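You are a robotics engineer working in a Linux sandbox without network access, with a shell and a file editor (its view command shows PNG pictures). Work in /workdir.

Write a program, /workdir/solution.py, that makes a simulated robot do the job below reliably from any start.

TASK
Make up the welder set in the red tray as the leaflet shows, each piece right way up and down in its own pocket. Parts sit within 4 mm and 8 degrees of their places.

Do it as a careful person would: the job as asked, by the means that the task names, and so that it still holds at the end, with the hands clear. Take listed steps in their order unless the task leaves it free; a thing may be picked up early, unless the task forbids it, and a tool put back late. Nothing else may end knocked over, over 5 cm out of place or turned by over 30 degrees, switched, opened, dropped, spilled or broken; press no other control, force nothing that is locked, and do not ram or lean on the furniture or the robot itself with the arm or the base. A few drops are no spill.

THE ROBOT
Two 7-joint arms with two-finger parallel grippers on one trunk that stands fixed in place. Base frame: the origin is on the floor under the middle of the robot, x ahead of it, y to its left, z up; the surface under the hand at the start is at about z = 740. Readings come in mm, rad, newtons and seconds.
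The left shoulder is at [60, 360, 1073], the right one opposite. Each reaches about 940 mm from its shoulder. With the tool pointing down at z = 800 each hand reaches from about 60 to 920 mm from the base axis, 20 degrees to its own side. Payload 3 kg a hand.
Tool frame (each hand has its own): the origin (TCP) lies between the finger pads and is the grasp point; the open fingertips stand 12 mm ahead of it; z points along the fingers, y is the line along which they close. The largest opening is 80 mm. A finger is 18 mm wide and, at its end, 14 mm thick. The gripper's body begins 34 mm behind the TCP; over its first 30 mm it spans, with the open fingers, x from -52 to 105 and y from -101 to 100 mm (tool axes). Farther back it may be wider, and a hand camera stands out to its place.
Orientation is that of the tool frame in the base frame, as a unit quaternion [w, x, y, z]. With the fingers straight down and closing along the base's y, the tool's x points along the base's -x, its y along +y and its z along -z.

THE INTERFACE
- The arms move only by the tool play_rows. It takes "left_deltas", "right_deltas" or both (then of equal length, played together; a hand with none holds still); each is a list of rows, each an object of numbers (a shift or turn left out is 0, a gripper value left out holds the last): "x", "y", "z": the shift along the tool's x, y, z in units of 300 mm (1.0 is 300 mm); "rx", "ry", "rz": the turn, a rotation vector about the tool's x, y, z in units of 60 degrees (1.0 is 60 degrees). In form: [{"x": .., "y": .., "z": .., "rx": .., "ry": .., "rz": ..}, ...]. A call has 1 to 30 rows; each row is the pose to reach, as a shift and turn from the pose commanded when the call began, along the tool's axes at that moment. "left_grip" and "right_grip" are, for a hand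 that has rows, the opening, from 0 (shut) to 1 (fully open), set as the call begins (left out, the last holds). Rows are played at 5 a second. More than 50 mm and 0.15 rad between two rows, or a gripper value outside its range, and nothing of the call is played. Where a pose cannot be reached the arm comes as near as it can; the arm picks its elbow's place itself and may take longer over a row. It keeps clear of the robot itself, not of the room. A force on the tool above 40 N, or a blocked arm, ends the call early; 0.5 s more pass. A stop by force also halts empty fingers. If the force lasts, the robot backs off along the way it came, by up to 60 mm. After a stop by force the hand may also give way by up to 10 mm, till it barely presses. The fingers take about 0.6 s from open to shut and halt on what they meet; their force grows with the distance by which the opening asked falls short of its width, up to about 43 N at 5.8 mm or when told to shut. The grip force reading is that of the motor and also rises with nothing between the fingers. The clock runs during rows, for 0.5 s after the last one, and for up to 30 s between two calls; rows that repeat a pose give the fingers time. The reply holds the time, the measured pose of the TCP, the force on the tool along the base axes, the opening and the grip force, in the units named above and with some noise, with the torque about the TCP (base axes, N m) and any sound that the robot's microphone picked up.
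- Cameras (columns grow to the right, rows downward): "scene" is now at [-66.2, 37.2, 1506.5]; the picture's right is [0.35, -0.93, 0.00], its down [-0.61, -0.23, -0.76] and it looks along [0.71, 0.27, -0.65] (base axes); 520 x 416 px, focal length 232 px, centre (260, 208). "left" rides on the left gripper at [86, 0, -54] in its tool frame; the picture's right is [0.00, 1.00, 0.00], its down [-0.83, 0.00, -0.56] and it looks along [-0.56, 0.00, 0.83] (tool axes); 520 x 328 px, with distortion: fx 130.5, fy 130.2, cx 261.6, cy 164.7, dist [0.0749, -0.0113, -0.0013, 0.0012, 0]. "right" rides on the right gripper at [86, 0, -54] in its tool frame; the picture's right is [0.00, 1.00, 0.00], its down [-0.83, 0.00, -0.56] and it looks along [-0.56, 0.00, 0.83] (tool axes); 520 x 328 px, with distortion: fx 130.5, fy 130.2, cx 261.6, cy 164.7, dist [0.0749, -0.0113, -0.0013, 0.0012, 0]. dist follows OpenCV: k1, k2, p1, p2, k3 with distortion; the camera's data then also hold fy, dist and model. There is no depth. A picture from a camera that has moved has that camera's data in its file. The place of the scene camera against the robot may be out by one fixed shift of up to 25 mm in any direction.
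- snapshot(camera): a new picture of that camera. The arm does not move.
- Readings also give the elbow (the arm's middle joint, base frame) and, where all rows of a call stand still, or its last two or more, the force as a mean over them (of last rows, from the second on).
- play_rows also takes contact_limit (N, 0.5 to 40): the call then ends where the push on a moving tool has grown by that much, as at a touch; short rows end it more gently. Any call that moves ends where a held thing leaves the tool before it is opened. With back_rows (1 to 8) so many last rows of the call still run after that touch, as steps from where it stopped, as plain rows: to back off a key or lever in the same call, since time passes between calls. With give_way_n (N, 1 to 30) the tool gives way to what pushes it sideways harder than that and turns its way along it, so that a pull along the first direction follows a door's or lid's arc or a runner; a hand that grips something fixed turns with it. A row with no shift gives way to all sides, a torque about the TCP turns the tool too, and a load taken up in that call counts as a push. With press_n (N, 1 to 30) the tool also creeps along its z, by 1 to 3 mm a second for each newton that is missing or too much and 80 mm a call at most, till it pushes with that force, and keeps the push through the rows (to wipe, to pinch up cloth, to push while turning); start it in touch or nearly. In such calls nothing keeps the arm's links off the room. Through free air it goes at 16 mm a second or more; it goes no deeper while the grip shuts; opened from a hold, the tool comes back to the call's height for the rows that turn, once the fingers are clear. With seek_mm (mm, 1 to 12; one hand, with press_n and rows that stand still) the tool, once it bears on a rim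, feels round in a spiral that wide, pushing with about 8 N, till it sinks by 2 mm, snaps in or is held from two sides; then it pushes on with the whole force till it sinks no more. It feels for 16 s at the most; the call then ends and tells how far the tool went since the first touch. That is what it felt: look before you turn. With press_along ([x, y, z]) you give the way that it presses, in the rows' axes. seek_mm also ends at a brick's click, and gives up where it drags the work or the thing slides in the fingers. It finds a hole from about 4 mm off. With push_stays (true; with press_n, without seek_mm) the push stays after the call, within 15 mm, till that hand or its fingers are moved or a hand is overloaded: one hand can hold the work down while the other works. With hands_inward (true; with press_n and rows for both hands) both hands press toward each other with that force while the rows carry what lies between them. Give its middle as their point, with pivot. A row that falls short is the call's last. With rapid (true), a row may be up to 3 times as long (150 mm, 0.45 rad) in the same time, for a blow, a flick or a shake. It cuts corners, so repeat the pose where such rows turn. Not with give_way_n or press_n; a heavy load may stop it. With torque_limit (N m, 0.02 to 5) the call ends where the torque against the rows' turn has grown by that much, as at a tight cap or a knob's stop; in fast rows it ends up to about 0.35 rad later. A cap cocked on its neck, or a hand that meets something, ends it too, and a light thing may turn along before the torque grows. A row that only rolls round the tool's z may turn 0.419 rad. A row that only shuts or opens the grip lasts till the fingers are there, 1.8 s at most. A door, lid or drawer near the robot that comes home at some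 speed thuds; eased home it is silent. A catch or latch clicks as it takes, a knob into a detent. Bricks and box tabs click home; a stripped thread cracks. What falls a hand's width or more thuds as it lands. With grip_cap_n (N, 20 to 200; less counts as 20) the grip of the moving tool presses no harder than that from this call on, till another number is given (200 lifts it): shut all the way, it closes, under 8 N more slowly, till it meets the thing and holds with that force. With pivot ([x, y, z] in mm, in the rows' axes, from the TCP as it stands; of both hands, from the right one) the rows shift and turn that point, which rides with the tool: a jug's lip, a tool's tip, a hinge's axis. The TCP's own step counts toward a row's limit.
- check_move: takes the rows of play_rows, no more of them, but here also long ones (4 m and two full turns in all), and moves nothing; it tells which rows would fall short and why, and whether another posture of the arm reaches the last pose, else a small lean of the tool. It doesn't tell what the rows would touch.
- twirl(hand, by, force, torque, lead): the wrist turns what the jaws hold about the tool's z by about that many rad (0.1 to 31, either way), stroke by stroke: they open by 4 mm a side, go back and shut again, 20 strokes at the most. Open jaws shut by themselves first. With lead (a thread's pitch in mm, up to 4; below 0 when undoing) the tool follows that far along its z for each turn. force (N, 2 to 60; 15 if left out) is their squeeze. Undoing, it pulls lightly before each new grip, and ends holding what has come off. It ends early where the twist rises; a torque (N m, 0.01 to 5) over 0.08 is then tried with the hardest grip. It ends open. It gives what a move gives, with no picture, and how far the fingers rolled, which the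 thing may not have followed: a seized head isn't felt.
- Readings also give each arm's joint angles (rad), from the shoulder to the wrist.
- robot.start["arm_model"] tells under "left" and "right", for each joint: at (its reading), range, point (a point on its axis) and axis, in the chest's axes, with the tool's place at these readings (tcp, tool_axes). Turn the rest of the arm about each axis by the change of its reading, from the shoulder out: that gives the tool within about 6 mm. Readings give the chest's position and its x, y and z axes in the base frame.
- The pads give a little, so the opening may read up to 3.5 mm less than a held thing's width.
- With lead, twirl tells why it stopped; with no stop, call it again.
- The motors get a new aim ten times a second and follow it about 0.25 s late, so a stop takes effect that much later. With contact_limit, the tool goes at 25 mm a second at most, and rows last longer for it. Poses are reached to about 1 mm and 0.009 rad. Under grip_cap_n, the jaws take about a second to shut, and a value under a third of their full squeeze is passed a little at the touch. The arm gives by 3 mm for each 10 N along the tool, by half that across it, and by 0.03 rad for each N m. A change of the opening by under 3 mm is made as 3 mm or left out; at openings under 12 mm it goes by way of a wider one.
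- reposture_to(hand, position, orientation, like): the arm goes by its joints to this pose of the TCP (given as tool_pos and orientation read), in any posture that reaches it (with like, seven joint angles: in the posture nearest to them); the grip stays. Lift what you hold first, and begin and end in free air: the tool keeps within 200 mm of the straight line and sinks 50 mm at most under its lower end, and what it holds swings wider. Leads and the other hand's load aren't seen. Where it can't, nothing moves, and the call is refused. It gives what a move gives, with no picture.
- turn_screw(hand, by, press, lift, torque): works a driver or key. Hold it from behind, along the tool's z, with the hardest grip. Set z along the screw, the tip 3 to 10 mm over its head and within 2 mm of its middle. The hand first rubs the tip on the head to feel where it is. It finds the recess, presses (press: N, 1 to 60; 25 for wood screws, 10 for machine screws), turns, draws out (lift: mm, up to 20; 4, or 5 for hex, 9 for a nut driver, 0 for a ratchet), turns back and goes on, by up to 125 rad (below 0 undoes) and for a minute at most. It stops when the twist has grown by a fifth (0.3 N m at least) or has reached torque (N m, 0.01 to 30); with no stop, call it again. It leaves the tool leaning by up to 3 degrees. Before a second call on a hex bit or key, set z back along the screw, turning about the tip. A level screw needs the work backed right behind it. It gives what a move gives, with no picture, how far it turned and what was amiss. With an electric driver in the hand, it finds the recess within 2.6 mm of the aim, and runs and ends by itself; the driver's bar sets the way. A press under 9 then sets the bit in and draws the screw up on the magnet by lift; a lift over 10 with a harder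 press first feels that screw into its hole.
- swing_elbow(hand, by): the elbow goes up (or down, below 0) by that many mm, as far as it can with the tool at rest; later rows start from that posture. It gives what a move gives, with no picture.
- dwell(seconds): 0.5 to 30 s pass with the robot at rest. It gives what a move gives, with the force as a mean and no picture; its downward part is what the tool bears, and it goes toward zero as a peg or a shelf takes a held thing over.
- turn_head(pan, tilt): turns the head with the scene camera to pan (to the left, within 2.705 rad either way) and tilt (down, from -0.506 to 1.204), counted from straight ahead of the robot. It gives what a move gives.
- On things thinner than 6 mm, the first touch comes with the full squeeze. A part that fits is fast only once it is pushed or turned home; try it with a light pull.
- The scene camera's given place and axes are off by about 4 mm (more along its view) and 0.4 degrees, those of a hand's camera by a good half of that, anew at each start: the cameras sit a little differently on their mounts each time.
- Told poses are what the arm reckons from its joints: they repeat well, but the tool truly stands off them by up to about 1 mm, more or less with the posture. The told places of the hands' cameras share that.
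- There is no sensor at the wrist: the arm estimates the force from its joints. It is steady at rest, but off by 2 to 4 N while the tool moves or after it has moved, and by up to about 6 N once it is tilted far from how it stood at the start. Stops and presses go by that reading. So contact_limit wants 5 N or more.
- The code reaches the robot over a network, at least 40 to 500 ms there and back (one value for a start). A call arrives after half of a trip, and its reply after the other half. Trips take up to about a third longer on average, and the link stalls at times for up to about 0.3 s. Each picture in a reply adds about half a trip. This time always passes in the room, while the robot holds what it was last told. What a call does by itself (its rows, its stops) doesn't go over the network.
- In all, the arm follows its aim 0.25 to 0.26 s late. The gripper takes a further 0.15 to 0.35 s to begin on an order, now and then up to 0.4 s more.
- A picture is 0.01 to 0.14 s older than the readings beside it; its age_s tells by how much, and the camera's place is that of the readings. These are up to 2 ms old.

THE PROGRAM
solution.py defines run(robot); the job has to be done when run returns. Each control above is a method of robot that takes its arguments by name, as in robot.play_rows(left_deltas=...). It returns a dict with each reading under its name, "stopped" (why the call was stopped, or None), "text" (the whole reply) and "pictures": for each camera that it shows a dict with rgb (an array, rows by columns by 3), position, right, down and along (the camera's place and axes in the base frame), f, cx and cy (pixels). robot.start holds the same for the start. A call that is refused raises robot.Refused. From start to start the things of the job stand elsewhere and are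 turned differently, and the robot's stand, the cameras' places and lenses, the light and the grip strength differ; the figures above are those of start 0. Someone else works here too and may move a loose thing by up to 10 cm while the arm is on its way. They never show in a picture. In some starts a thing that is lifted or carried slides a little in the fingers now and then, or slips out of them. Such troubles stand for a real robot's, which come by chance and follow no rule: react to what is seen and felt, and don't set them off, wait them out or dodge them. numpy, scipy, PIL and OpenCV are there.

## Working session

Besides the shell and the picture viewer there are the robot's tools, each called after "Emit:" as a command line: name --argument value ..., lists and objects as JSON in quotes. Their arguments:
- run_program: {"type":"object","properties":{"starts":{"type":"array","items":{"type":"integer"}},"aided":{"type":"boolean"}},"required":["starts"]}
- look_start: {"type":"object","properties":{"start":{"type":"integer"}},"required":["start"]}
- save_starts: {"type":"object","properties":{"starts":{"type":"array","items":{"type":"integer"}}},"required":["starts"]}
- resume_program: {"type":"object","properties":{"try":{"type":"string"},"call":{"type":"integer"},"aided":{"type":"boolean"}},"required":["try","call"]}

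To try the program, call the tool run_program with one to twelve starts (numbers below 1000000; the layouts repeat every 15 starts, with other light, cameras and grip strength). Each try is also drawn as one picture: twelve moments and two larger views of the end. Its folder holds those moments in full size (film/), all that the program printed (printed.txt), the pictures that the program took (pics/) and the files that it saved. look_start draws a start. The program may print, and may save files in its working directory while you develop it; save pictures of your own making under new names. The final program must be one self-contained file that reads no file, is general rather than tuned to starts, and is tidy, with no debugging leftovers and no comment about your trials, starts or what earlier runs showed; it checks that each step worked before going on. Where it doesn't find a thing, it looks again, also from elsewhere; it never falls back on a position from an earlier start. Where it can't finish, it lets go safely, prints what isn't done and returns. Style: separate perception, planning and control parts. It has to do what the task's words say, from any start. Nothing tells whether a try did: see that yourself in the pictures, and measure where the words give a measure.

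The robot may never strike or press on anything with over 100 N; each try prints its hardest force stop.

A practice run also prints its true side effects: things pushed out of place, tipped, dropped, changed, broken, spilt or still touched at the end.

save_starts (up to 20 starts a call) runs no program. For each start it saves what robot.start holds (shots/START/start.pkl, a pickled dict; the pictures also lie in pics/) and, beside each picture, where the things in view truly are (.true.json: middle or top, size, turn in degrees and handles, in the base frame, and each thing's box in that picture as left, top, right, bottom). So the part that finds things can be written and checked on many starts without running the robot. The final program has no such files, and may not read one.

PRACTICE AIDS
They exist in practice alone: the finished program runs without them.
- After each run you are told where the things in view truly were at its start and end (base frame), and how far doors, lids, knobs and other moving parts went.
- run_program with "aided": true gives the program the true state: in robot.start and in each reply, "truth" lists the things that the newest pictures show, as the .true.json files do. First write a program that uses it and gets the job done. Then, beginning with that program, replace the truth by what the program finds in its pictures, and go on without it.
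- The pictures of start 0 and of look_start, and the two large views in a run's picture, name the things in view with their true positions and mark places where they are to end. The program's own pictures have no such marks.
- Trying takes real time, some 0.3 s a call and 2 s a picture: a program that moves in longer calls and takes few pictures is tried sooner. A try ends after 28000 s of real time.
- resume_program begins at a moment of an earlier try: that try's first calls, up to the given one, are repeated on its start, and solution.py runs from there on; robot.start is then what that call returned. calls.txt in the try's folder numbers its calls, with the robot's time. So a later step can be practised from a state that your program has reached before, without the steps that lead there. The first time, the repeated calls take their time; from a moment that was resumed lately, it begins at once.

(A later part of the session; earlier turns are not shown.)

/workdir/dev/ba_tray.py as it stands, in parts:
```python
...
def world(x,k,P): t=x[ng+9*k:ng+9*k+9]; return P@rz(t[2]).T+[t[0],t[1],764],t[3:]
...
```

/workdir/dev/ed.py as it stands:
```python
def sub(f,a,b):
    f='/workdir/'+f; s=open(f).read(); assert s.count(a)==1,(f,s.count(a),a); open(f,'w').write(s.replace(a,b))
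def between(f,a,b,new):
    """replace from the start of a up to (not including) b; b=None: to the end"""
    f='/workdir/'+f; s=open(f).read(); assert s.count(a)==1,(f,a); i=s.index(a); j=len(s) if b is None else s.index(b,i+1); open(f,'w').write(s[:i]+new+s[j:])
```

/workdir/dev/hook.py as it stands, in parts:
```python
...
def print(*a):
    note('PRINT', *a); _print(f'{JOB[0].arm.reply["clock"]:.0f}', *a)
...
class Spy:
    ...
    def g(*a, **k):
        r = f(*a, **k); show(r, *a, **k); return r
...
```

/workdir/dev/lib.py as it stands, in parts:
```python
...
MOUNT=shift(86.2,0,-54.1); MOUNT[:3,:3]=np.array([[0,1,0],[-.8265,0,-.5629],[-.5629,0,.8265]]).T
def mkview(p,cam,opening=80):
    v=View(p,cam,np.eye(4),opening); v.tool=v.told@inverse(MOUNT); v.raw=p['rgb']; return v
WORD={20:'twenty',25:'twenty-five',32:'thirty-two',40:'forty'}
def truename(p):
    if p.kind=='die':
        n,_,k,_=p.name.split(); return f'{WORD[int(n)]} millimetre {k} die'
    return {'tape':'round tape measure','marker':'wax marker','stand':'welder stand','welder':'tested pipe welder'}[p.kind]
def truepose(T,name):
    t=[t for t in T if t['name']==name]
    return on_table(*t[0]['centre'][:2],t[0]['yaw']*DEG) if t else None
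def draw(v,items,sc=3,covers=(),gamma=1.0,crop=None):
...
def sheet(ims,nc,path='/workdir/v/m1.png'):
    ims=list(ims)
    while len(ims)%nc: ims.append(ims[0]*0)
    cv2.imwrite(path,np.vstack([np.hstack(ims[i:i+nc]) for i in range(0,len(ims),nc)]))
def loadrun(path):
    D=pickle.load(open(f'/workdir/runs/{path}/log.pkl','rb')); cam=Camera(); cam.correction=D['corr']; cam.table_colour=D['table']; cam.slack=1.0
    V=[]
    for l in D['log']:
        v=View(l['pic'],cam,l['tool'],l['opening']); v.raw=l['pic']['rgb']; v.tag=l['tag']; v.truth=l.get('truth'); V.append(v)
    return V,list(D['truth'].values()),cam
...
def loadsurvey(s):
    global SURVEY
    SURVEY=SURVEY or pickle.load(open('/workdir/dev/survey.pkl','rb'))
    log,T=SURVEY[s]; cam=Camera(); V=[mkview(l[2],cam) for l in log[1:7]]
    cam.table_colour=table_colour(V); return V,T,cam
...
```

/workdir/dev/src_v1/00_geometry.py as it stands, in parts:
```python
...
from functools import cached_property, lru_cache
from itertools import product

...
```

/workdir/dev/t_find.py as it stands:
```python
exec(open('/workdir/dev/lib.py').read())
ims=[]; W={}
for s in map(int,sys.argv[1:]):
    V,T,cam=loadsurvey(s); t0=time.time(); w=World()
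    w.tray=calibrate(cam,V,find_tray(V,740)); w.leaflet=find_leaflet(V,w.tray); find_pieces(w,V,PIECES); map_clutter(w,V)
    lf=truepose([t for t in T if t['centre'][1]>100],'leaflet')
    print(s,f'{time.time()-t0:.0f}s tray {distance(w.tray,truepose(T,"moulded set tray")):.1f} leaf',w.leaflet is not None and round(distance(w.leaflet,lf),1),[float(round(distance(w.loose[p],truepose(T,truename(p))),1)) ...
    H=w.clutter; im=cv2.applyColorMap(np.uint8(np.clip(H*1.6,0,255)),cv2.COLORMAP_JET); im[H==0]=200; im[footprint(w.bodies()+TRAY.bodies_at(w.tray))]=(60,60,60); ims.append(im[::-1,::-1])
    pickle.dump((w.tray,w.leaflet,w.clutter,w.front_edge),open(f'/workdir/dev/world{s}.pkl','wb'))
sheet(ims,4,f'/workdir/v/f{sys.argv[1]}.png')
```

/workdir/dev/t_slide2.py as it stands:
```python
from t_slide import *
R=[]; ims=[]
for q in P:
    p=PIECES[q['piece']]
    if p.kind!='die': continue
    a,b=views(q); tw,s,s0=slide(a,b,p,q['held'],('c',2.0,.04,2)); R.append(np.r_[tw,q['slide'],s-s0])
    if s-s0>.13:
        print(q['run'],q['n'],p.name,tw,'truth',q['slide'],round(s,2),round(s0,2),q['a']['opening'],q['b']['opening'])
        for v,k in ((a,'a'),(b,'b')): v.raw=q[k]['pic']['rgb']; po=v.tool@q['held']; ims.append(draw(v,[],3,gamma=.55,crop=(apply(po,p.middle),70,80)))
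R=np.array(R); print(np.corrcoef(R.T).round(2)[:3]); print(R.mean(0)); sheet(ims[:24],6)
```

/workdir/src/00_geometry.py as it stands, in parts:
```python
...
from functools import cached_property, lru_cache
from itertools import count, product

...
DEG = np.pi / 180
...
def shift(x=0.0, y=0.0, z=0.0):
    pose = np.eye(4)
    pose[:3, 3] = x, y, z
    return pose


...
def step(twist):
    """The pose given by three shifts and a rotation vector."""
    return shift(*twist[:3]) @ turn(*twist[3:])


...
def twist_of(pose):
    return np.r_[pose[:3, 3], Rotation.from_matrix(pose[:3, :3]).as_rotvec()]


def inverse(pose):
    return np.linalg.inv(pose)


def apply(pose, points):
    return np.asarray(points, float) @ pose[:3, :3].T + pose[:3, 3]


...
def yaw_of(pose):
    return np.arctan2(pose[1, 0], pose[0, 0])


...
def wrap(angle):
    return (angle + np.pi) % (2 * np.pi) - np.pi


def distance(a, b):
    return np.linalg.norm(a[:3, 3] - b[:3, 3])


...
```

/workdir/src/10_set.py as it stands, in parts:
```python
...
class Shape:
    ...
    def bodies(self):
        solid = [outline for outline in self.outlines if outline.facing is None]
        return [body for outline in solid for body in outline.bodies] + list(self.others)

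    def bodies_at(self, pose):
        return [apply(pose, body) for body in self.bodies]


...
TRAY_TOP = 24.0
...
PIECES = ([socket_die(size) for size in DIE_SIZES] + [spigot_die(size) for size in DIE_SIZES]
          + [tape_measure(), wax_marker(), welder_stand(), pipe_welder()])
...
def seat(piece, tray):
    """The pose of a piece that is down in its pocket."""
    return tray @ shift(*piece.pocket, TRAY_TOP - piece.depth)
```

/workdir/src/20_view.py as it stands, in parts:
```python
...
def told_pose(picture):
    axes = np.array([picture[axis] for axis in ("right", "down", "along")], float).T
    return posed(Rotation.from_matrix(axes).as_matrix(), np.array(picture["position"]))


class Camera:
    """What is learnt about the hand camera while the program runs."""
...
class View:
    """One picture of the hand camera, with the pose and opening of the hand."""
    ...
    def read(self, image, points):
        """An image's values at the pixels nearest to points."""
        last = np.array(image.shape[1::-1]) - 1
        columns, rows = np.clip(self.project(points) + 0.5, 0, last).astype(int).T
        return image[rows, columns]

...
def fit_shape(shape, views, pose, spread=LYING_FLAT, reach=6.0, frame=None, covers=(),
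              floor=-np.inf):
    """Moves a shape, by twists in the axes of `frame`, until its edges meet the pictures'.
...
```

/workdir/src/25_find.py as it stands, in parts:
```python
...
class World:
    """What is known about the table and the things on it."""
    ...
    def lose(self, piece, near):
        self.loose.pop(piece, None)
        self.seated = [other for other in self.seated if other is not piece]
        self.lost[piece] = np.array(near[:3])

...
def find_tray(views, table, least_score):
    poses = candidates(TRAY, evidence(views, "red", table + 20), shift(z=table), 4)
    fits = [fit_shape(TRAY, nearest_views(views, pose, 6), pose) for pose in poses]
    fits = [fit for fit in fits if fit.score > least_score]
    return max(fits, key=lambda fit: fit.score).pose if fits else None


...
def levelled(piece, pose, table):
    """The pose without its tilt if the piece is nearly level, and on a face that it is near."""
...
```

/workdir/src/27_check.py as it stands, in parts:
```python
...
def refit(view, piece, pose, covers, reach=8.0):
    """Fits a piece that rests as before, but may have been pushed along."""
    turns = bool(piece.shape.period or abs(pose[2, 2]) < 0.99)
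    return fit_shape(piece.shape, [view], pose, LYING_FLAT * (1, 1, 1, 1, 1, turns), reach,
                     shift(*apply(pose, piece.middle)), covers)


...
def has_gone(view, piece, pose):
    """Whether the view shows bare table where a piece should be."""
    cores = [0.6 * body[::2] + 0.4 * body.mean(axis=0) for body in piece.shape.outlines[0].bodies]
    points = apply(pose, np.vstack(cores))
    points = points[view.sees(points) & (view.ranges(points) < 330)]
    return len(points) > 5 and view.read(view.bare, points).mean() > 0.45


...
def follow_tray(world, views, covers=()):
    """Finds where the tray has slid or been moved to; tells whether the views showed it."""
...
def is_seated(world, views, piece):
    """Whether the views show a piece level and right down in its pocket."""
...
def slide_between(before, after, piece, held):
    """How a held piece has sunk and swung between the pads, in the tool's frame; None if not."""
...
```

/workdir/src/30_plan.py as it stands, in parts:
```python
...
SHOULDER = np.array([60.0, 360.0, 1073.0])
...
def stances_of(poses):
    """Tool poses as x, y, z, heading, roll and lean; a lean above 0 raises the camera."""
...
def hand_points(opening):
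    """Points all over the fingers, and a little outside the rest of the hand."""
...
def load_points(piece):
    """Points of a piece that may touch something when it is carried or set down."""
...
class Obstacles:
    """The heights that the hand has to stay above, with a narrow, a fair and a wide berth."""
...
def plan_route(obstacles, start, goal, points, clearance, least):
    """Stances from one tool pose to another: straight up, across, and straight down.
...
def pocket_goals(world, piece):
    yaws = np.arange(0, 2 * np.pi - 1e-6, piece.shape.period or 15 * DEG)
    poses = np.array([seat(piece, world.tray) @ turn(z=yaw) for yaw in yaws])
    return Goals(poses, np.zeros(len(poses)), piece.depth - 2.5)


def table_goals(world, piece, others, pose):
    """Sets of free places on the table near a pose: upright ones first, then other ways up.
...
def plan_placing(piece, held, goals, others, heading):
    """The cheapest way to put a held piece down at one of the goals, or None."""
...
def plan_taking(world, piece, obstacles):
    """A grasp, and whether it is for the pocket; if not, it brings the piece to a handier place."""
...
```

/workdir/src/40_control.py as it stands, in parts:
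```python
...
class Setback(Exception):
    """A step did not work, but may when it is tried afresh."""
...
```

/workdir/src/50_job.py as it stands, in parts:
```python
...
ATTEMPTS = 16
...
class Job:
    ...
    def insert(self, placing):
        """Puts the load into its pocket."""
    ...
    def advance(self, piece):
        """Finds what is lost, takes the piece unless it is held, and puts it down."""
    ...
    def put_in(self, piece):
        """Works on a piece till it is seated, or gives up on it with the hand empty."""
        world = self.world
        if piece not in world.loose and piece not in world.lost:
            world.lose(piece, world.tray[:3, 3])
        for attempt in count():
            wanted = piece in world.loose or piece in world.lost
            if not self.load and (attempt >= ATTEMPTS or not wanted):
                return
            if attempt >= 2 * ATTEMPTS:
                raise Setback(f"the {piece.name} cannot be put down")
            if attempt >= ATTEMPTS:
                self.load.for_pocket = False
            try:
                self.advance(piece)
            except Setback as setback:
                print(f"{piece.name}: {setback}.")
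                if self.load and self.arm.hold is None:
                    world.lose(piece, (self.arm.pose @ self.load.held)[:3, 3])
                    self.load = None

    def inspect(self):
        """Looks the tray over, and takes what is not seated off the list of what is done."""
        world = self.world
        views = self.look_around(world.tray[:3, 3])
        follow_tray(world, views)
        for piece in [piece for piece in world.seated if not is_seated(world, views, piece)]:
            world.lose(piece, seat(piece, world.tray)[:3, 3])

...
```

```bash
cd /workdir; cat > /tmp/e.py <<'EOF'
exec(open('/workdir/dev/ed.py').read())
sub('src/00_geometry.py','from itertools import count, product','from itertools import product')
between('src/50_job.py','        for attempt in count():','    def inspect(self):','''        for attempt in range(2 * ATTEMPTS):
            wanted = piece in world.loose or piece in world.lost
            if not self.load and (attempt >= ATTEMPTS or not wanted):
                return
            if attempt >= ATTEMPTS:
                self.load.for_pocket = False
            try:
                self.advance(piece)
            except Setback as setback:
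                print(f"{piece.name}: {setback}.")
                if self.load and self.arm.hold is None:
                    world.lose(piece, (self.arm.pose @ self.load.held)[:3, 3])
                    self.load = None
        if self.load:
            raise Setback(f"the {piece.name} cannot be put down")

''')
sub('dev/lib.py',"v=View(p,cam,np.eye(4),opening); v.tool=v.told@inverse(MOUNT); v.raw=p['rgb']; return v","v=View(p,cam,opening); v.raw=p['rgb']; return v")
sub('dev/lib.py',"cam=Camera(); cam.correction=D['corr']","cam=Camera(D['mount'] if 'mount' in D else runmount(D)); cam.correction=D['corr']")
sub('dev/lib.py',"v=View(l['pic'],cam,l['tool'],l['opening']); v.raw=l['pic']['rgb'];","v=View(l['pic'],cam,l['opening']); v.log=l; v.raw=l['pic']['rgb'];")
sub('dev/lib.py',"cam=Camera(); V=[mkview","cam=Camera(MOUNT); V=[mkview")
sub('dev/lib.py',"def loadrun(path):","""def runmount(D):
    t=np.median([twist_of(inverse(MOUNT)@inverse(l['tool'])@told_pose(l['pic'])) for l in D['log'] if 'tool' in l],axis=0)
    return MOUNT@step(t)
def loadrun(path):""")
sub('dev/t_find.py','find_tray(V,740)','find_tray(V,740,.2)')
EOF
python3 /tmp/e.py
cat > dev/t_plan.py <<'EOF'
exec(open('/workdir/dev/lib.py').read())
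for s in map(int,sys.argv[1:]):
    V,T,cam=loadsurvey(s); w=World(); w.tray,w.leaflet,w.clutter=pickle.load(open(f'/workdir/dev/world{s}.pkl','rb'))[:3]; w.front_edge=215
    for p in PIECES: w.loose[p]=shift(z=w.table-740)@truepose(T,truename(p))
    print('start',s); t00=time.time()
    for p in PIECES:
        for k in range(3):
            t0=time.time(); g,fp=plan_taking(w,p,Obstacles(w))
            r=np.linalg.norm(w.loose[p][:2,3]-SHOULDER[:2])
            if g is None: print('  NO PLAN',p.name,round(r)); break
            pose=w.loose.pop(p); ot=Obstacles(w); a=stances_of(g.tool)
            pl=fp and plan_placing(p,g.held,pocket_goals(w,p),ot,a[3])
            if not pl:
                assert not fp
                pl=next(q for q in (plan_placing(p,g.held,G,ot,a[3]) for G in table_goals(w,p,ot,pose)) if q)
            tool=pl.goal@inverse(g.held); b=stances_of(tool)
            pts=np.vstack([hand_points(round(p.width)),apply(g.held,load_points(p))])
            R=plan_route(ot,g.tool,shift(z=p.depth)@tool,pts,13,w.table+44)
            det=np.linalg.norm(R[1][:2]-R[0][:2]); sw=wrap(yaw_of(g.tool@g.held)-yaw_of(pose))/DEG
            if g.cost+pl.cost>7 or not fp or det>0 or p.kind in os.environ.get('V',''):
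                print(f'  {p.name:17s} r{r:4.0f} {"direct" if fp else "RELOC "} cost {g.cost:4.1f}+{pl.cost:4.1f}',(a[3:]/DEG).round(),f'sw {sw:.0f} open {g.opening} tip {g.tool[2,3]-12-w.table:.0f} ->',(b[3:]/DEG).round(),f'drop {pl.drop:.1f} up {R[0][2]-g.tool[2,3]:.0f} det {det:.0f} {time.time()-t0:.1f}s',flush=True)
            if fp: break
            w.loose[p]=levelled(p,pl.goal,w.table)
        w.loose.pop(p,None); w.seated.append(p)
EOF
export OMP_NUM_THREADS=1
(V=marker python3 dev/t_plan.py 0 1 2 3 4 5 6 7 > /tmp/p1.txt 2>&1 &  V=marker python3 dev/t_plan.py 8 9 10 11 12 13 14 > /tmp/p2.txt 2>&1; wait); cat /tmp/p1.txt /tmp/p2.txt
```

```text
start 0
  25 mm spigot die  r 803 direct cost  4.0+ 1.6 [-155.    0.   20.] sw 75 open 47 tip 18 -> [-134.   -0.   20.] drop -3.2 up 64 det 60 0.7s
  wax marker        r 846 direct cost 11.2+ 3.4 [  4.   0. -15.] sw 0 open 38 tip 9 -> [  1.   0. -15.] drop 2.5 up 71 det 0 1.7s
  pipe welder       r 750 direct cost  2.4+ 0.7 [89.  0.  0.] sw 0 open 80 tip 30 -> [1. 0. 0.] drop 1.0 up 69 det 130 0.5s
start 1
  40 mm spigot die  r 856 direct cost  7.9+ 3.5 [-159.    0.   45.] sw -45 open 62 tip 15 -> [-148.    0.   45.] drop 1.0 up 44 det 0 0.5s
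  wax marker        r 656 direct cost  0.0+ 2.3 [-19.   0.   0.] sw 0 open 38 tip 6 -> [ 2. -0. -0.] drop 3.0 up 68 det 0 0.6s
start 2
  wax marker        r 837 RELOC  cost  6.1+ 5.5 [-93.  -0.  25.] sw 0 open 38 tip 5 -> [-90.   0.  25.] drop 0.0 up 54 det 0 1.7s
  wax marker        r 685 direct cost  0.0+ 3.9 [-90.  -0.  -0.] sw 0 open 38 tip 6 -> [-77.   0.   0.] drop 3.0 up 44 det 0 0.5s
  welder stand      r 778 direct cost  1.1+ 6.2 [48.  0.  0.] sw 0 open 62 tip 15 -> [-77.   0.   0.] drop 10.5 up 71 det 0 0.5s
start 3
  wax marker        r 777 direct cost  1.2+ 2.2 [14.  0.  0.] sw 0 open 38 tip 6 -> [ 6. -0.  0.] drop 3.0 up 72 det 0 0.6s
start 4
  20 mm socket die  r 792 direct cost  1.9+ 1.0 [-150.   -0.   10.] sw 165 open 54 tip 15 -> [-130.   -0.   10.] drop 1.0 up 44 det 60 0.6s
  wax marker        r 795 direct cost  3.4+ 2.2 [6. 0. 0.] sw 0 open 38 tip 6 -> [-10.  -0.   0.] drop 3.0 up 68 det 0 0.6s
start 5
  25 mm spigot die  r 824 direct cost  4.8+ 1.7 [-154.    0.   20.] sw 105 open 47 tip 14 -> [-144.   -0.   20.] drop 1.0 up 64 det 60 0.5s
  wax marker        r 779 direct cost  1.5+ 2.5 [61.  0.  0.] sw 0 open 38 tip 6 -> [6. 0. 0.] drop 3.0 up 68 det 0 0.6s
start 6
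  wax marker        r 768 direct cost  0.3+ 2.6 [-90.  -0.  -0.] sw 0 open 38 tip 6 -> [-109.    0.    0.] drop 3.0 up 72 det 0 0.5s
  welder stand      r 850 RELOC  cost 16.4+ 5.8 [-94.   7.  30.] sw -30 open 79 tip 12 -> [-92.   7.  30.] drop -1.8 up 44 det 0 0.8s
  welder stand      r 679 direct cost  0.0+ 5.5 [-90.  -0.  -0.] sw 0 open 62 tip 15 -> [-109.    0.    0.] drop 10.5 up 55 det 60 0.5s
start 7
  40 mm socket die  r 858 RELOC  cost 26.3+ 5.7 [ 60. -22. -21.] sw 60 open 74 tip 23 -> [ 26. -22. -21.] drop -2.4 up 44 det 0 0.6s
  wax marker        r 525 direct cost  0.0+ 2.6 [-30.   0.   0.] sw 0 open 38 tip 6 -> [-80.  -0.   0.] drop 3.0 up 44 det 0 0.5s
start 8
  wax marker        r 884 RELOC  cost 16.0+ 8.5 [-12.   0. -30.] sw -15 open 44 tip 8 -> [-15.  -0. -30.] drop 0.0 up 44 det 0 0.8s
  wax marker        r 616 direct cost  0.0+ 2.2 [-15.   0.   0.] sw 0 open 38 tip 6 -> [ 3. -0.  0.] drop 3.0 up 68 det 0 0.6s
start 9
  40 mm spigot die  r 538 direct cost  0.0+ 0.1 [-139.   -0.   -0.] sw -45 open 62 tip 14 -> [-152.    0.   -0.] drop -1.5 up 44 det 60 0.4s
  wax marker        r 843 RELOC  cost  5.3+ 6.1 [-141.    0.   25.] sw 0 open 38 tip 5 -> [-105.    0.   25.] drop 0.0 up 54 det 0 2.0s
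  wax marker        r 595 direct cost  0.0+ 2.6 [75.  0.  0.] sw 0 open 38 tip 6 -> [-2. -0.  0.] drop 3.0 up 68 det 0 0.6s
start 10
  40 mm socket die  r 864 direct cost  6.7+ 3.6 [-187.    0.   35.] sw -45 open 74 tip 14 -> [-138.    0.   35.] drop 3.5 up 44 det 0 0.5s
  wax marker        r 573 direct cost  0.0+ 2.6 [62.  0.  0.] sw 0 open 38 tip 6 -> [-3. -0.  0.] drop 3.0 up 68 det 0 0.6s
  welder stand      r 816 RELOC  cost  6.4+ 3.2 [-2. -0. -5.] sw -15 open 69 tip 9 -> [-0.  0. -5.] drop -5.7 up 44 det 0 1.2s
start 11
  wax marker        r 849 RELOC  cost 10.3+ 7.6 [-101.   -0.   35.] sw -15 open 44 tip 6 -> [-90.   0.  35.] drop 0.0 up 53 det 0 1.8s
  wax marker        r 558 direct cost  0.0+ 2.7 [-90.  -0.  -0.] sw 0 open 38 tip 6 -> [-3.  0. -0.] drop 3.0 up 68 det 0 0.6s
start 12
  20 mm socket die  r 800 direct cost  2.6+ 1.0 [-154.    0.   10.] sw -45 open 54 tip 15 -> [-138.   -0.   10.] drop 1.0 up 52 det 60 0.6s
  wax marker        r 838 RELOC  cost 13.9+ 5.6 [-102.    0.   30.] sw -45 open 64 tip 6 -> [-105.    0.   30.] drop 0.0 up 54 det 0 1.4s
  wax marker        r 636 direct cost  0.0+ 2.6 [75.  0.  0.] sw 0 open 38 tip 6 -> [-3.  0.  0.] drop 3.0 up 68 det 0 0.7s
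  welder stand      r 794 direct cost  4.8+ 6.4 [-3. -0. -5.] sw 0 open 62 tip 15 -> [-3.  0. -5.] drop 11.3 up 72 det 0 0.7s
start 13
  wax marker        r 731 direct cost  0.0+ 2.5 [-54.   0.   0.] sw 0 open 38 tip 6 -> [ 4. -0.  0.] drop 3.0 up 72 det 0 0.6s
start 14
  wax marker        r 659 direct cost  0.0+ 2.2 [-15.   0.   0.] sw 0 open 38 tip 6 -> [-0. -0.  0.] drop 3.0 up 68 det 0 0.5s
  welder stand      r 876 RELOC  cost 15.5+ 6.2 [-164.    0.   30.] sw 15 open 69 tip 18 -> [-105.    0.   30.] drop -12.5 up 44 det 0 0.9s
  pipe welder       r 745 direct cost  3.3+ 0.7 [-93.  -0.  -0.] sw 0 open 80 tip 30 -> [-0. -0.  0.] drop 1.0 up 63 det 71 0.5s
```

```bash
cd /workdir; cat dev/pairs.py dev/t_slide3.py; ls runs
```

```text
"""collect (closed view, later view, held, piece, truth slide) pairs into pairs.pkl"""
from lib import *
out=[]
for d in sorted(glob.glob('/workdir/runs/%s_start*'%sys.argv[1]),key=lambda s:int(s.split('start')[-1])):
    D=pickle.load(open(d+'/log.pkl','rb')); L=D['log']; first=None
    for n,l in enumerate(L):
        if l['tag'].endswith('take'): first=l
        elif l['held'] is not None and first is not None and first['piece']==l['piece']:
            p=PIECES[l['piece']]; t=[[t for t in m['truth'] or [] if t['name']==truename(p)] for m in (first,l)]
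            if not all(t): continue
            dd=apply(inverse(l['tool']),t[1][0]['centre'])-apply(inverse(first['tool']),t[0][0]['centre'])
            out.append(dict(run=d.split('/')[-1],n=n,a={k:first[k] for k in('pic','tool','opening')},b={k:l[k] for k in('pic','tool','opening')},held=l['held'],piece=l['piece'],slide=dd,tilt=(t[0][0]['tilt'],t[1][0]['tilt']),corr=D['corr'],table=D['table']))
pickle.dump(out,open(sys.argv[2],'wb')); print(len(out))
from t_slide import *
def sag(a,b,piece,held,mode):
    pts=surface(a,piece,held,mode[3]); col=piece.shape.outlines[0].colour
    ra,rb=relief(a,col,mode),relief(b,col,mode)
    def sample(v,im,p):
        px=np.float32(v.project(p.reshape(-1,3)).reshape(*p.shape[:-1],2))
        s=cv2.remap(im,px[...,0],px[...,1],cv2.INTER_LINEAR); s=s-s.mean(-1,keepdims=True); return s/np.linalg.norm(s,axis=-1,keepdims=True)
    ref=sample(a,ra,apply(a.tool,pts)[None])[0]
    S=np.arange(-2,16,.5); sc=sample(b,rb,apply(b.tool,pts)-S[:,None,None]*np.array(UP))@ref
    i=sc.argmax(); far=sc[abs(S-S[i])>2.5].max()
    tw=[sample(b,rb,apply(b.tool@turn(y=a*DEG),pts)-S[:,None,None]*np.array(UP))@ref for a in (8,-8)]
    return S[i],sc[i],far,np.max(tw)
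for mode in eval(sys.argv[1]):
    E=collections.defaultdict(list)
    for q in P:
        p=PIECES[q['piece']]; r=sag(*views(q),p,q['held'],mode)
        if abs(q['slide']).max()>3: print('   real',q['slide'],np.array(r)); continue
        E[p.kind if p.kind!='die' else p.name.split()[2]].append(r)
    print(mode)
    for k,v in E.items(): v=np.array(v); print('  ',k,len(v),'s',v[:,0].min(),v[:,0].max(),'ncc',np.percentile(v[:,1],[0,5,50]),'far',np.percentile(v[:,2],[50,100]),'8deg',np.percentile(v[:,3],[50,100]))
002_start1
003_start0
004_start0
005_start4
006_start1
006_start2
006_start6
007_start0
007_start10
007_start11
007_start12
007_start13
007_start14
007_start3
007_start4
007_start5
007_start7
007_start8
007_start9
008_start13
008_start3
009_start13
010_start13
011_start13
012_start0
012_start3
012_start4
013_start1
013_start10
013_start11
013_start12
013_start13
013_start14
013_start2
013_start5
013_start6
013_start7
013_start8
013_start9
```

```bash
cd /workdir/dev; export OMP_NUM_THREADS=1; cat > t_slide.py <<'EOF'
from lib import *
import collections
P=pickle.load(open('pairs.pkl','rb')); P=P[int(sys.argv[1])::2]; t0=time.time()
for q in P:
    cam=Camera(inverse(q['a']['tool'])@told_pose(q['a']['pic'])); cam.correction=q['corr']; cam.table_colour=q['table']; cam.slack=1.
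    a,b=[View(q[k]['pic'],cam,q[k]['opening']) for k in 'ab']; p=PIECES[q['piece']]
    s=slide_between(a,b,p,q['held'])
    if s is not None or abs(q['slide']).max()>2: print(q['run'],q['n'],p.name,'true',q['slide'],q['tilt'],'got',None if s is None else twist_of(s)/(1,1,1,DEG,DEG,DEG))
print(len(P),(time.time()-t0)/len(P))
EOF
rm -f t_slide2.py t_slide3.py
python3 t_slide.py 0 > /tmp/a.txt 2>&1 & python3 t_slide.py 1 > /tmp/b.txt 2>&1; wait; cat /tmp/a.txt /tmp/b.txt
```

```text
013_start12 38 25 mm spigot die true [-0.49  1.01  4.  ] (0, 0) got [0.01 0.03 4.5  0.   0.   0.  ]
184 0.13040294854537302
012_start3 18 25 mm socket die true [0.11 0.28 1.1 ] (0, 0) got [ 0.  0.  0.  0. -4.  0.]
012_start4 71 pipe welder true [-2.03 -0.8  -0.26] (0, 0) got None
013_start12 37 25 mm spigot die true [-0.25  0.86  4.7 ] (0, 0) got [0.   0.03 4.5  0.   0.   0.  ]
184 0.13292617901511813
```

```bash
cd /workdir/dev; export OMP_NUM_THREADS=1; python3 - <<'EOF'
import pickle,collections
D=pickle.load(open('/workdir/runs/013_start5/log.pkl','rb'))
print(collections.Counter(l['tag'] for l in D['log'])); print(D['log'][12].keys())
for l in D['log'][10:20]: print(l['tag'],l['piece'],l['opening'],l['seated'],list(l['loose']))
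EOF
```

```text
Counter({'put_in/insert/line_up': 24, 'put_in/take/check_piece': 12, 'put_in/take': 12, 'put_in/insert': 12, 'survey': 7, 'survey/look_around': 3, 'put_in/search/look_around': 3, 'inspect/look_around': 3})
dict_keys(['tag', 'pic', 'tool', 'opening', 'truth', 'clock', 'piece', 'held', 'tray', 'seated', 'loose'])
put_in/take/check_piece 0 54.0 [] [11, 8, 9, 10, 0, 1, 2, 3, 4, 5, 6, 7]
put_in/take 0 30.6 [] [11, 8, 9, 10, 0, 1, 2, 3, 4, 5, 6, 7]
put_in/insert/line_up 0 30.6 [] [11, 8, 9, 10, 1, 2, 3, 4, 5, 6, 7]
put_in/insert/line_up 0 30.6 [] [11, 8, 9, 10, 1, 2, 3, 4, 5, 6, 7]
put_in/insert 0 40.6 [] [11, 8, 9, 10, 1, 2, 3, 4, 5, 6, 7]
put_in/take/check_piece 1 58.6 [0] [11, 8, 9, 10, 1, 2, 3, 4, 5, 6, 7]
put_in/take 1 36.4 [0] [11, 8, 9, 10, 1, 2, 3, 4, 5, 6, 7]
put_in/insert/line_up 1 36.4 [0] [11, 8, 9, 10, 2, 3, 4, 5, 6, 7]
put_in/insert/line_up 1 36.4 [0] [11, 8, 9, 10, 2, 3, 4, 5, 6, 7]
put_in/insert 1 46.4 [0] [11, 8, 9, 10, 2, 3, 4, 5, 6, 7]
```

```bash
cd /workdir/dev; export OMP_NUM_THREADS=1; cat > t_checks.py <<'EOF'
from lib import *
import lib
def world_of(l,D):
    w=World(); w.tray=l['tray']; w.leaflet=D['leaflet']; w.seated=[PIECES[i] for i in l['seated']]; w.loose={PIECES[i]:p for i,p in l['loose'].items()}; return w
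runs=sorted(glob.glob('/workdir/runs/%s_start*'%sys.argv[1]))[int(sys.argv[2])::2]
M=[];S=[]
for d in runs:
    name=d.split('/')[-1]; V,T,cam=loadrun(name); D=pickle.load(open(d+'/log.pkl','rb'))
    for n,v in enumerate(V):
        l=v.log
        if l['tray'] is None: continue
        w=world_of(l,D); p=PIECES[l['piece']] if l['piece'] is not None else None
        if v.tag.endswith('check_piece'):
            pose,cov=w.loose[p],w.bodies(p)
            sc={o:refit(v,o,pose,cov).score for o in w.loose if o.kind==p.kind}
            own=sc.pop(p); oth=max(sc.values(),default=0); M.append((own,own-oth))
            if own<.6 or own-oth<.1: print(name,n,p.name,f'own {own:.2f} other {oth:.2f}',[o.name for o in sc if sc[o]==oth])
            g=[o.name for o,q in w.loose.items() if has_gone(v,o,q)]
            if g: print(name,n,'gone',g)
        elif v.tag.endswith('insert'):
            ok=follow_tray(w,[v],p.shape.bodies_at(seat(p,w.tray))); s=is_seated(w,[v],p)
            t=[t for t in l['truth'] if t['name']==truename(p)]
            if not(ok and s): print(name,n,p.name,'tray',ok,'seated',s,t and (t[0]['centre'],t[0]['tilt']))
        elif l['held'] is not None:
            t0=w.tray; ok=follow_tray(w,[v],p.shape.bodies_at(v.tool@l['held']))
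            if not ok or distance(t0,w.tray)>2: print(name,n,v.tag,p.name,'tray',ok,distance(t0,w.tray))
            g=[o.name for o,q in w.loose.items() if has_gone(v,o,q)]
            if g: print(name,n,'gone(load)',g)
print(np.percentile(M,[0,5,25,50],axis=0))
EOF
python3 t_checks.py '01[23]' 0 > /tmp/a.txt 2>&1 & python3 t_checks.py '01[23]' 1 > /tmp/b.txt 2>&1; wait; cat /tmp/a.txt /tmp/b.txt
```

```text
012_start4 10 gone ['25 mm spigot die']
012_start4 29 40 mm socket die own 0.59 other 0.27 ['40 mm spigot die']
012_start4 39 25 mm spigot die own 0.56 other 0.28 ['32 mm spigot die']
012_start4 44 32 mm spigot die own 0.59 other 0.30 ['40 mm spigot die']
013_start10 10 gone ['25 mm spigot die']
013_start14 12 put_in/insert/line_up 20 mm socket die tray True 65.39642168679325
013_start14 23 20 mm socket die own 0.52 other 0.48 ['25 mm spigot die']
013_start14 29 20 mm socket die own 0.51 other 0.36 ['32 mm spigot die']
013_start14 30 20 mm socket die own 0.50 other 0.37 ['32 mm spigot die']
013_start14 31 20 mm socket die own 0.49 other 0.34 ['32 mm spigot die']
013_start14 32 20 mm socket die own 0.50 other 0.35 ['32 mm spigot die']
013_start14 38 20 mm socket die own 0.42 other 0.34 ['32 mm spigot die']
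013_start14 39 20 mm socket die own 0.45 other 0.37 ['32 mm spigot die']
013_start14 45 20 mm socket die own 0.55 other 0.31 ['25 mm spigot die']
013_start14 49 20 mm socket die own 0.55 other 0.32 ['25 mm spigot die']
013_start14 55 put_in/insert/line_up 25 mm socket die tray True 64.07774140203936
013_start14 59 put_in/insert/line_up 25 mm socket die tray True 64.04960552411386
013_start14 63 put_in/insert/line_up 25 mm socket die tray True 64.25680471747795
013_start14 67 put_in/insert/line_up 25 mm socket die tray True 64.06362950455645
013_start14 71 put_in/insert/line_up 25 mm socket die tray True 64.31050267417264
013_start14 75 put_in/insert/line_up 25 mm socket die tray True 64.34075569102342
013_start14 79 25 mm socket die own 0.45 other 0.37 ['20 mm socket die']
013_start14 143 wax marker tray True seated False ([510.0, 303.0, 765.0], 0)
013_start14 163 20 mm socket die own 0.51 other 0.00 []
013_start5 59 wax marker tray True seated False ([574.0, 206.0, 765.0], 0)
013_start7 45 32 mm spigot die own 0.10 other 0.11 ['40 mm spigot die']
013_start7 45 gone ['32 mm spigot die']
013_start7 68 wax marker tray True seated False ([382.0, 446.0, 765.0], 0)
013_start9 62 wax marker tray True seated False ([534.0, 266.0, 765.0], 0)
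[[ 0.1  -0.02]
 [ 0.5   0.15]
 [ 0.68  0.37]
 [ 0.73  0.47]]
012_start3 65 wax marker tray True seated False ([569.0, 229.0, 765.0], 0)
013_start11 62 wax marker tray True seated False ([553.0, 200.0, 765.0], 0)
013_start2 15 gone ['32 mm socket die']
013_start2 66 wax marker tray True seated False ([326.0, 525.0, 765.0], 0)
013_start6 59 wax marker tray True seated False ([365.0, 483.0, 765.0], 0)
[[0.6  0.23]
 [0.66 0.33]
 [0.73 0.45]
 [0.79 0.65]]
```

```bash
cd /workdir/dev; export OMP_NUM_THREADS=1; cat > /tmp/t.py <<'EOF'
import sys; sys.path.insert(0,'/workdir/dev')
from lib import *
def world_of(l,D):
    w=World(); w.tray=l['tray']; w.leaflet=D['leaflet']; w.seated=[PIECES[i] for i in l['seated']]; w.loose={PIECES[i]:p for i,p in l['loose'].items()}; return w
ims=[]
for d in sorted(glob.glob('/workdir/runs/01[23]_start*')):
    name=d.split('/')[-1]; V,T,cam=loadrun(name); D=pickle.load(open(d+'/log.pkl','rb'))
    for n,v in enumerate(V):
        l=v.log
        if v.tag.endswith('insert') and l['piece']==9:
            w=world_of(l,D); p=PIECES[9]; follow_tray(w,[v],p.shape.bodies_at(seat(p,w.tray))); pose=seat(p,w.tray)
            fits=[fit_shape(p.shape,[v],way,np.array([0.3,0.3,8,0.05,0.05,0.003]),4.0,covers=w.bodies(p),floor=w.table+TRAY_TOP+1) for way in (pose,shift(z=p.depth/2)@pose)]
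            print(name,n,[(round(f.score,2),f.count,twist_of(inverse(pose)@f.pose)/(1,1,1,DEG,DEG,DEG)) for f in fits],stances_of(v.tool)[3:]/DEG)
            if len(ims)<8: ims.append(draw(v,[(p.shape,pose)],4,crop=(pose[:3,3],90,130)))
sheet(ims,4)
EOF
python3 /tmp/t.py | sed 's/np.float64//g;s/array//g'
```

```text
012_start0 59 [((0.7), 49, ([ 0.15, -0.01,  0.67, -1.14,  1.98,  0.01])), ((0.7), 49, ([ 0.14, -0.01,  0.84, -1.29,  1.92,  0.01]))] [  0.94   0.2  -15.1 ]
012_start3 65 [((0.69), 79, ([ 0.06, -0.05,  2.41, -3.55,  0.08, -0.03])), ((0.69), 79, ([ 0.06, -0.06,  2.37, -3.48,  0.11, -0.02]))] [ 5.61  0.02 -0.11]
012_start4 63 [((0.54), 55, ([ 0.09, -0.02,  0.71, -0.87,  0.91, -0.01])), ((0.54), 55, ([ 0.08, -0.03,  0.87, -1.07,  0.8 , -0.01]))] [-10.97  -0.31   0.16]
013_start1 104 [((0.68), 82, ([ 0.01, -0.01,  2.24, -1.7 ,  0.29,  0.01])), ((0.68), 82, ([ 0.01, -0.01,  2.28, -1.75,  0.28,  0.01]))] [ 1.87 -0.15 -0.34]
013_start10 63 [((0.64), 77, ([-0.02, -0.01,  1.43, -1.06, -0.6 , -0.06])), ((0.63), 81, ([-0.02,  0.01,  1.93, -1.71, -0.76, -0.06]))] [-3.31  0.03  0.05]
013_start11 62 [((0.63), 86, ([-0.12, -0.04,  3.41, -4.16, -2.39, -0.03])), ((0.62), 79, ([-0.1 , -0.05,  2.55, -2.87, -1.67, -0.03]))] [-3.05 -0.37  0.13]
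013_start12 72 [((0.64), 81, ([ 0.12, -0.06,  2.2 , -1.04,  1.9 , -0.03])), ((0.65), 83, ([ 0.11, -0.06,  2.29, -1.27,  1.64, -0.03]))] [-3.45 -0.12  0.11]
013_start13 59 [((0.77), 72, ([ 0.05, -0.03,  1.38, -1.22,  0.42, -0.07])), ((0.77), 72, ([ 0.05, -0.03,  1.5 , -1.36,  0.44, -0.07]))] [ 4.03 -0.16  0.22]
013_start14 143 [((0.78), 83, ([ 0.08, -0.07,  2.8 , -2.92,  0.68, -0.04])), ((0.78), 83, ([ 0.08, -0.07,  2.82, -2.92,  0.68, -0.04]))] [ 0.29  0.32 -0.05]
013_start2 66 [((0.68), 91, ([-0.06, -0.05,  3.07, -3.63, -0.91, -0.04])), ((0.68), 91, ([-0.06, -0.06,  3.12, -3.63, -0.91, -0.04]))] [-77.2    0.1   -0.15]
013_start5 59 [((0.64), 85, ([ 0.01, -0.06,  3.29, -3.84, -0.63, -0.04])), ((0.64), 85, ([ 0.01, -0.07,  3.3 , -3.88, -0.62, -0.04]))] [ 6.18  0.12 -0.16]
013_start6 59 [((0.76), 85, ([-0.03, -0.02,  4.01, -4.49, -0.15, -0.01])), ((0.74), 81, ([ 0.01, -0.1 ,  2.56, -2.56,  0.15, -0.02]))] [-109.26    0.21   -0.25]
013_start7 68 [((0.76), 84, ([ 0.02, -0.07,  3.24, -3.8 , -0.37, -0.04])), ((0.73), 87, ([ 0.02, -0.09,  3.15, -3.64, -0.35, -0.04]))] [-80.     0.22   0.22]
013_start8 72 [((0.75), 75, ([-0.09, -0.04,  1.61, -1.62, -1.65, -0.04])), ((0.74), 75, ([-0.09, -0.05,  1.49, -1.4 , -1.51, -0.03]))] [ 3.42  0.04 -0.05]
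013_start9 62 [((0.68), 78, ([-0.06, -0.02,  2.47, -2.34, -0.67,  0.04])), ((0.67), 80, ([-0.06, -0.03,  2.36, -2.13, -0.58,  0.04]))] [-1.38  0.01 -0.06]
```

View /workdir/v/m1.png

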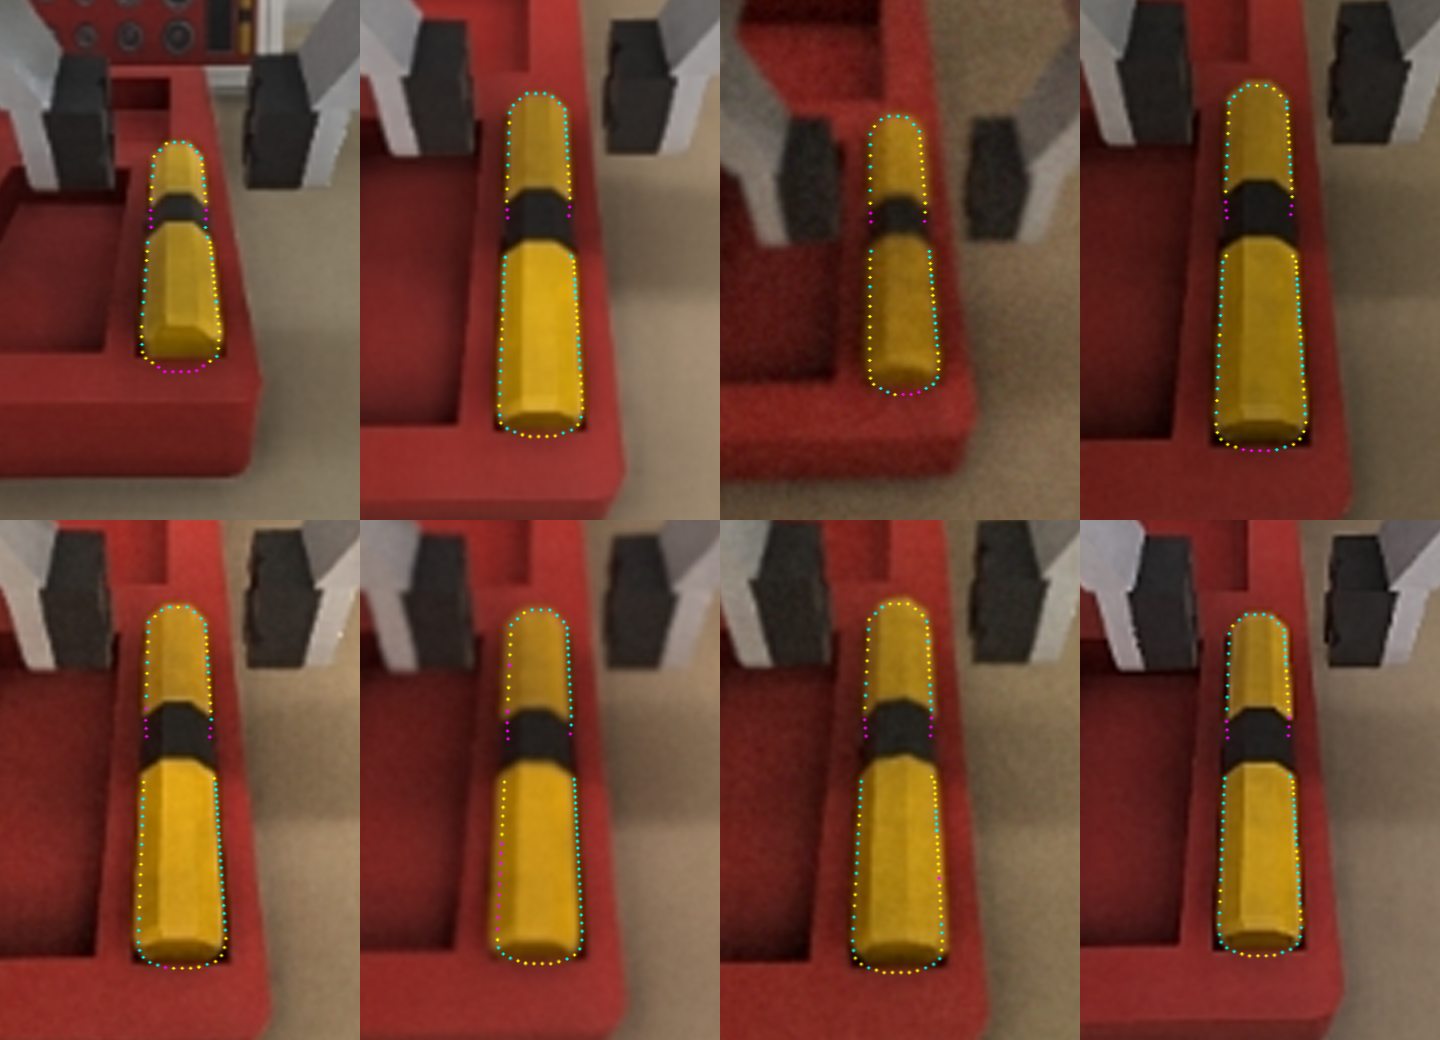

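```bash
cd /workdir/dev; export OMP_NUM_THREADS=1; cat > t_seated.py <<'EOF'
from lib import *
import collections
def world_of(l,D):
    w=World(); w.tray=l['tray']; w.leaflet=D['leaflet']; w.seated=[PIECES[i] for i in l['seated']]; w.loose={PIECES[i]:p for i,p in l['loose'].items()}; return w
def measure(w,views,p):
    pose=seat(p,w.tray)
    fits=[fit_shape(p.shape,views,way,np.array([0.3,0.3,8,0.05,0.05,0.003]),4.0,covers=w.bodies(p),floor=w.table+TRAY_TOP+1) for way in (pose,shift(z=p.depth/2)@pose)]
    f=max(fits,key=lambda f:f.score); e=apply(f.pose,p.corners)-apply(pose,p.corners)
    return f.score,np.linalg.norm(e.mean(0)),e[:,2].max(),f.count
R=collections.defaultdict(list); R1=collections.defaultdict(list)
for d in sorted(glob.glob('/workdir/runs/%s_start*'%sys.argv[1])):
    name=d.split('/')[-1]; V,T,cam=loadrun(name); D=pickle.load(open(d+'/log.pkl','rb'))
    for v in V:
        if v.tag.endswith('insert'):
            w=world_of(v.log,D); p=PIECES[v.log['piece']]; follow_tray(w,[v],p.shape.bodies_at(seat(p,w.tray))); R1[p].append(measure(w,[v],p))
    views=V[-3:]; w=world_of(views[0].log,D); follow_tray(w,views)
    for p in w.seated: R[p].append(measure(w,views,p))
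for RR in (R1,R):
    for p in PIECES:
        a=np.array(RR[p]); print(f'{p.name:18s} score',np.percentile(a[:,0],[0,50]),'mean',np.percentile(a[:,1],[50,100]),'maxz',np.percentile(a[:,2],[50,100]),'n',np.percentile(a[:,3],[0,50]))
EOF
python3 t_seated.py '01[23]'
```

```text
20 mm socket die   score [0.68 0.82] mean [0.69 1.53] maxz [-0.31  0.48] n [51. 64.]
25 mm socket die   score [0.63 0.82] mean [0.63 1.79] maxz [-0.16  0.4 ] n [66. 75.]
32 mm socket die   score [0.68 0.81] mean [0.72 1.19] maxz [-0.02  0.83] n [83. 93.]
40 mm socket die   score [0.59 0.72] mean [0.5  1.83] maxz [0.15 2.07] n [ 97. 114.]
20 mm spigot die   score [0.54 0.64] mean [1.13 1.68] maxz [-0.67  0.09] n [36. 39.]
25 mm spigot die   score [0.73 0.88] mean [1.5  2.98] maxz [-0.83  0.02] n [33.  40.5]
32 mm spigot die   score [0.71 0.85] mean [1.77 2.31] maxz [-0.91 -0.33] n [34. 36.]
40 mm spigot die   score [0.65 0.82] mean [1.76 2.74] maxz [-0.88  2.05] n [37. 40.]
tape measure       score [0.7 0.8] mean [0.62 1.03] maxz [-0.    1.26] n [73. 77.]
wax marker         score [0.54 0.68] mean [2.44 4.03] maxz [4.54 7.85] n [49. 82.]
welder stand       score [0.51 0.61] mean [1.46 2.24] maxz [-0.85  0.59] n [ 95. 101.]
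pipe welder        score [0.69 0.79] mean [0.61 1.32] maxz [0.87 2.03] n [126. 144.]
20 mm socket die   score [0.59 0.75] mean [0.51 1.41] maxz [0.35 1.51] n [36. 76.]
25 mm socket die   score [0.48 0.58] mean [0.74 1.23] maxz [0.88 1.59] n [153. 163.]
32 mm socket die   score [0.47 0.63] mean [0.62 1.22] maxz [0.71 1.64] n [200. 205.]
40 mm socket die   score [0.53 0.7 ] mean [0.61 1.01] maxz [0.85 1.35] n [219. 228.]
20 mm spigot die   score [0.53 0.66] mean [0.53 0.83] maxz [0.4  1.02] n [22. 37.]
25 mm spigot die   score [0.53 0.7 ] mean [0.49 1.79] maxz [0.39 2.27] n [54. 61.]
32 mm spigot die   score [0.68 0.8 ] mean [0.83 1.04] maxz [-0.36  0.12] n [ 99. 104.]
40 mm spigot die   score [0.69 0.77] mean [0.42 1.02] maxz [0.06 0.34] n [ 89. 105.]
tape measure       score [0.73 0.83] mean [0.57 0.96] maxz [0.57 1.47] n [122. 143.]
wax marker         score [0.69 0.85] mean [0.61 1.4 ] maxz [1.09 1.56] n [23. 27.]
welder stand       score [0.69 0.82] mean [1.11 3.13] maxz [-0.63  1.72] n [47. 53.]
pipe welder        score [0.69 0.81] mean [0.98 1.58] maxz [1.12 1.68] n [474. 507.]
```

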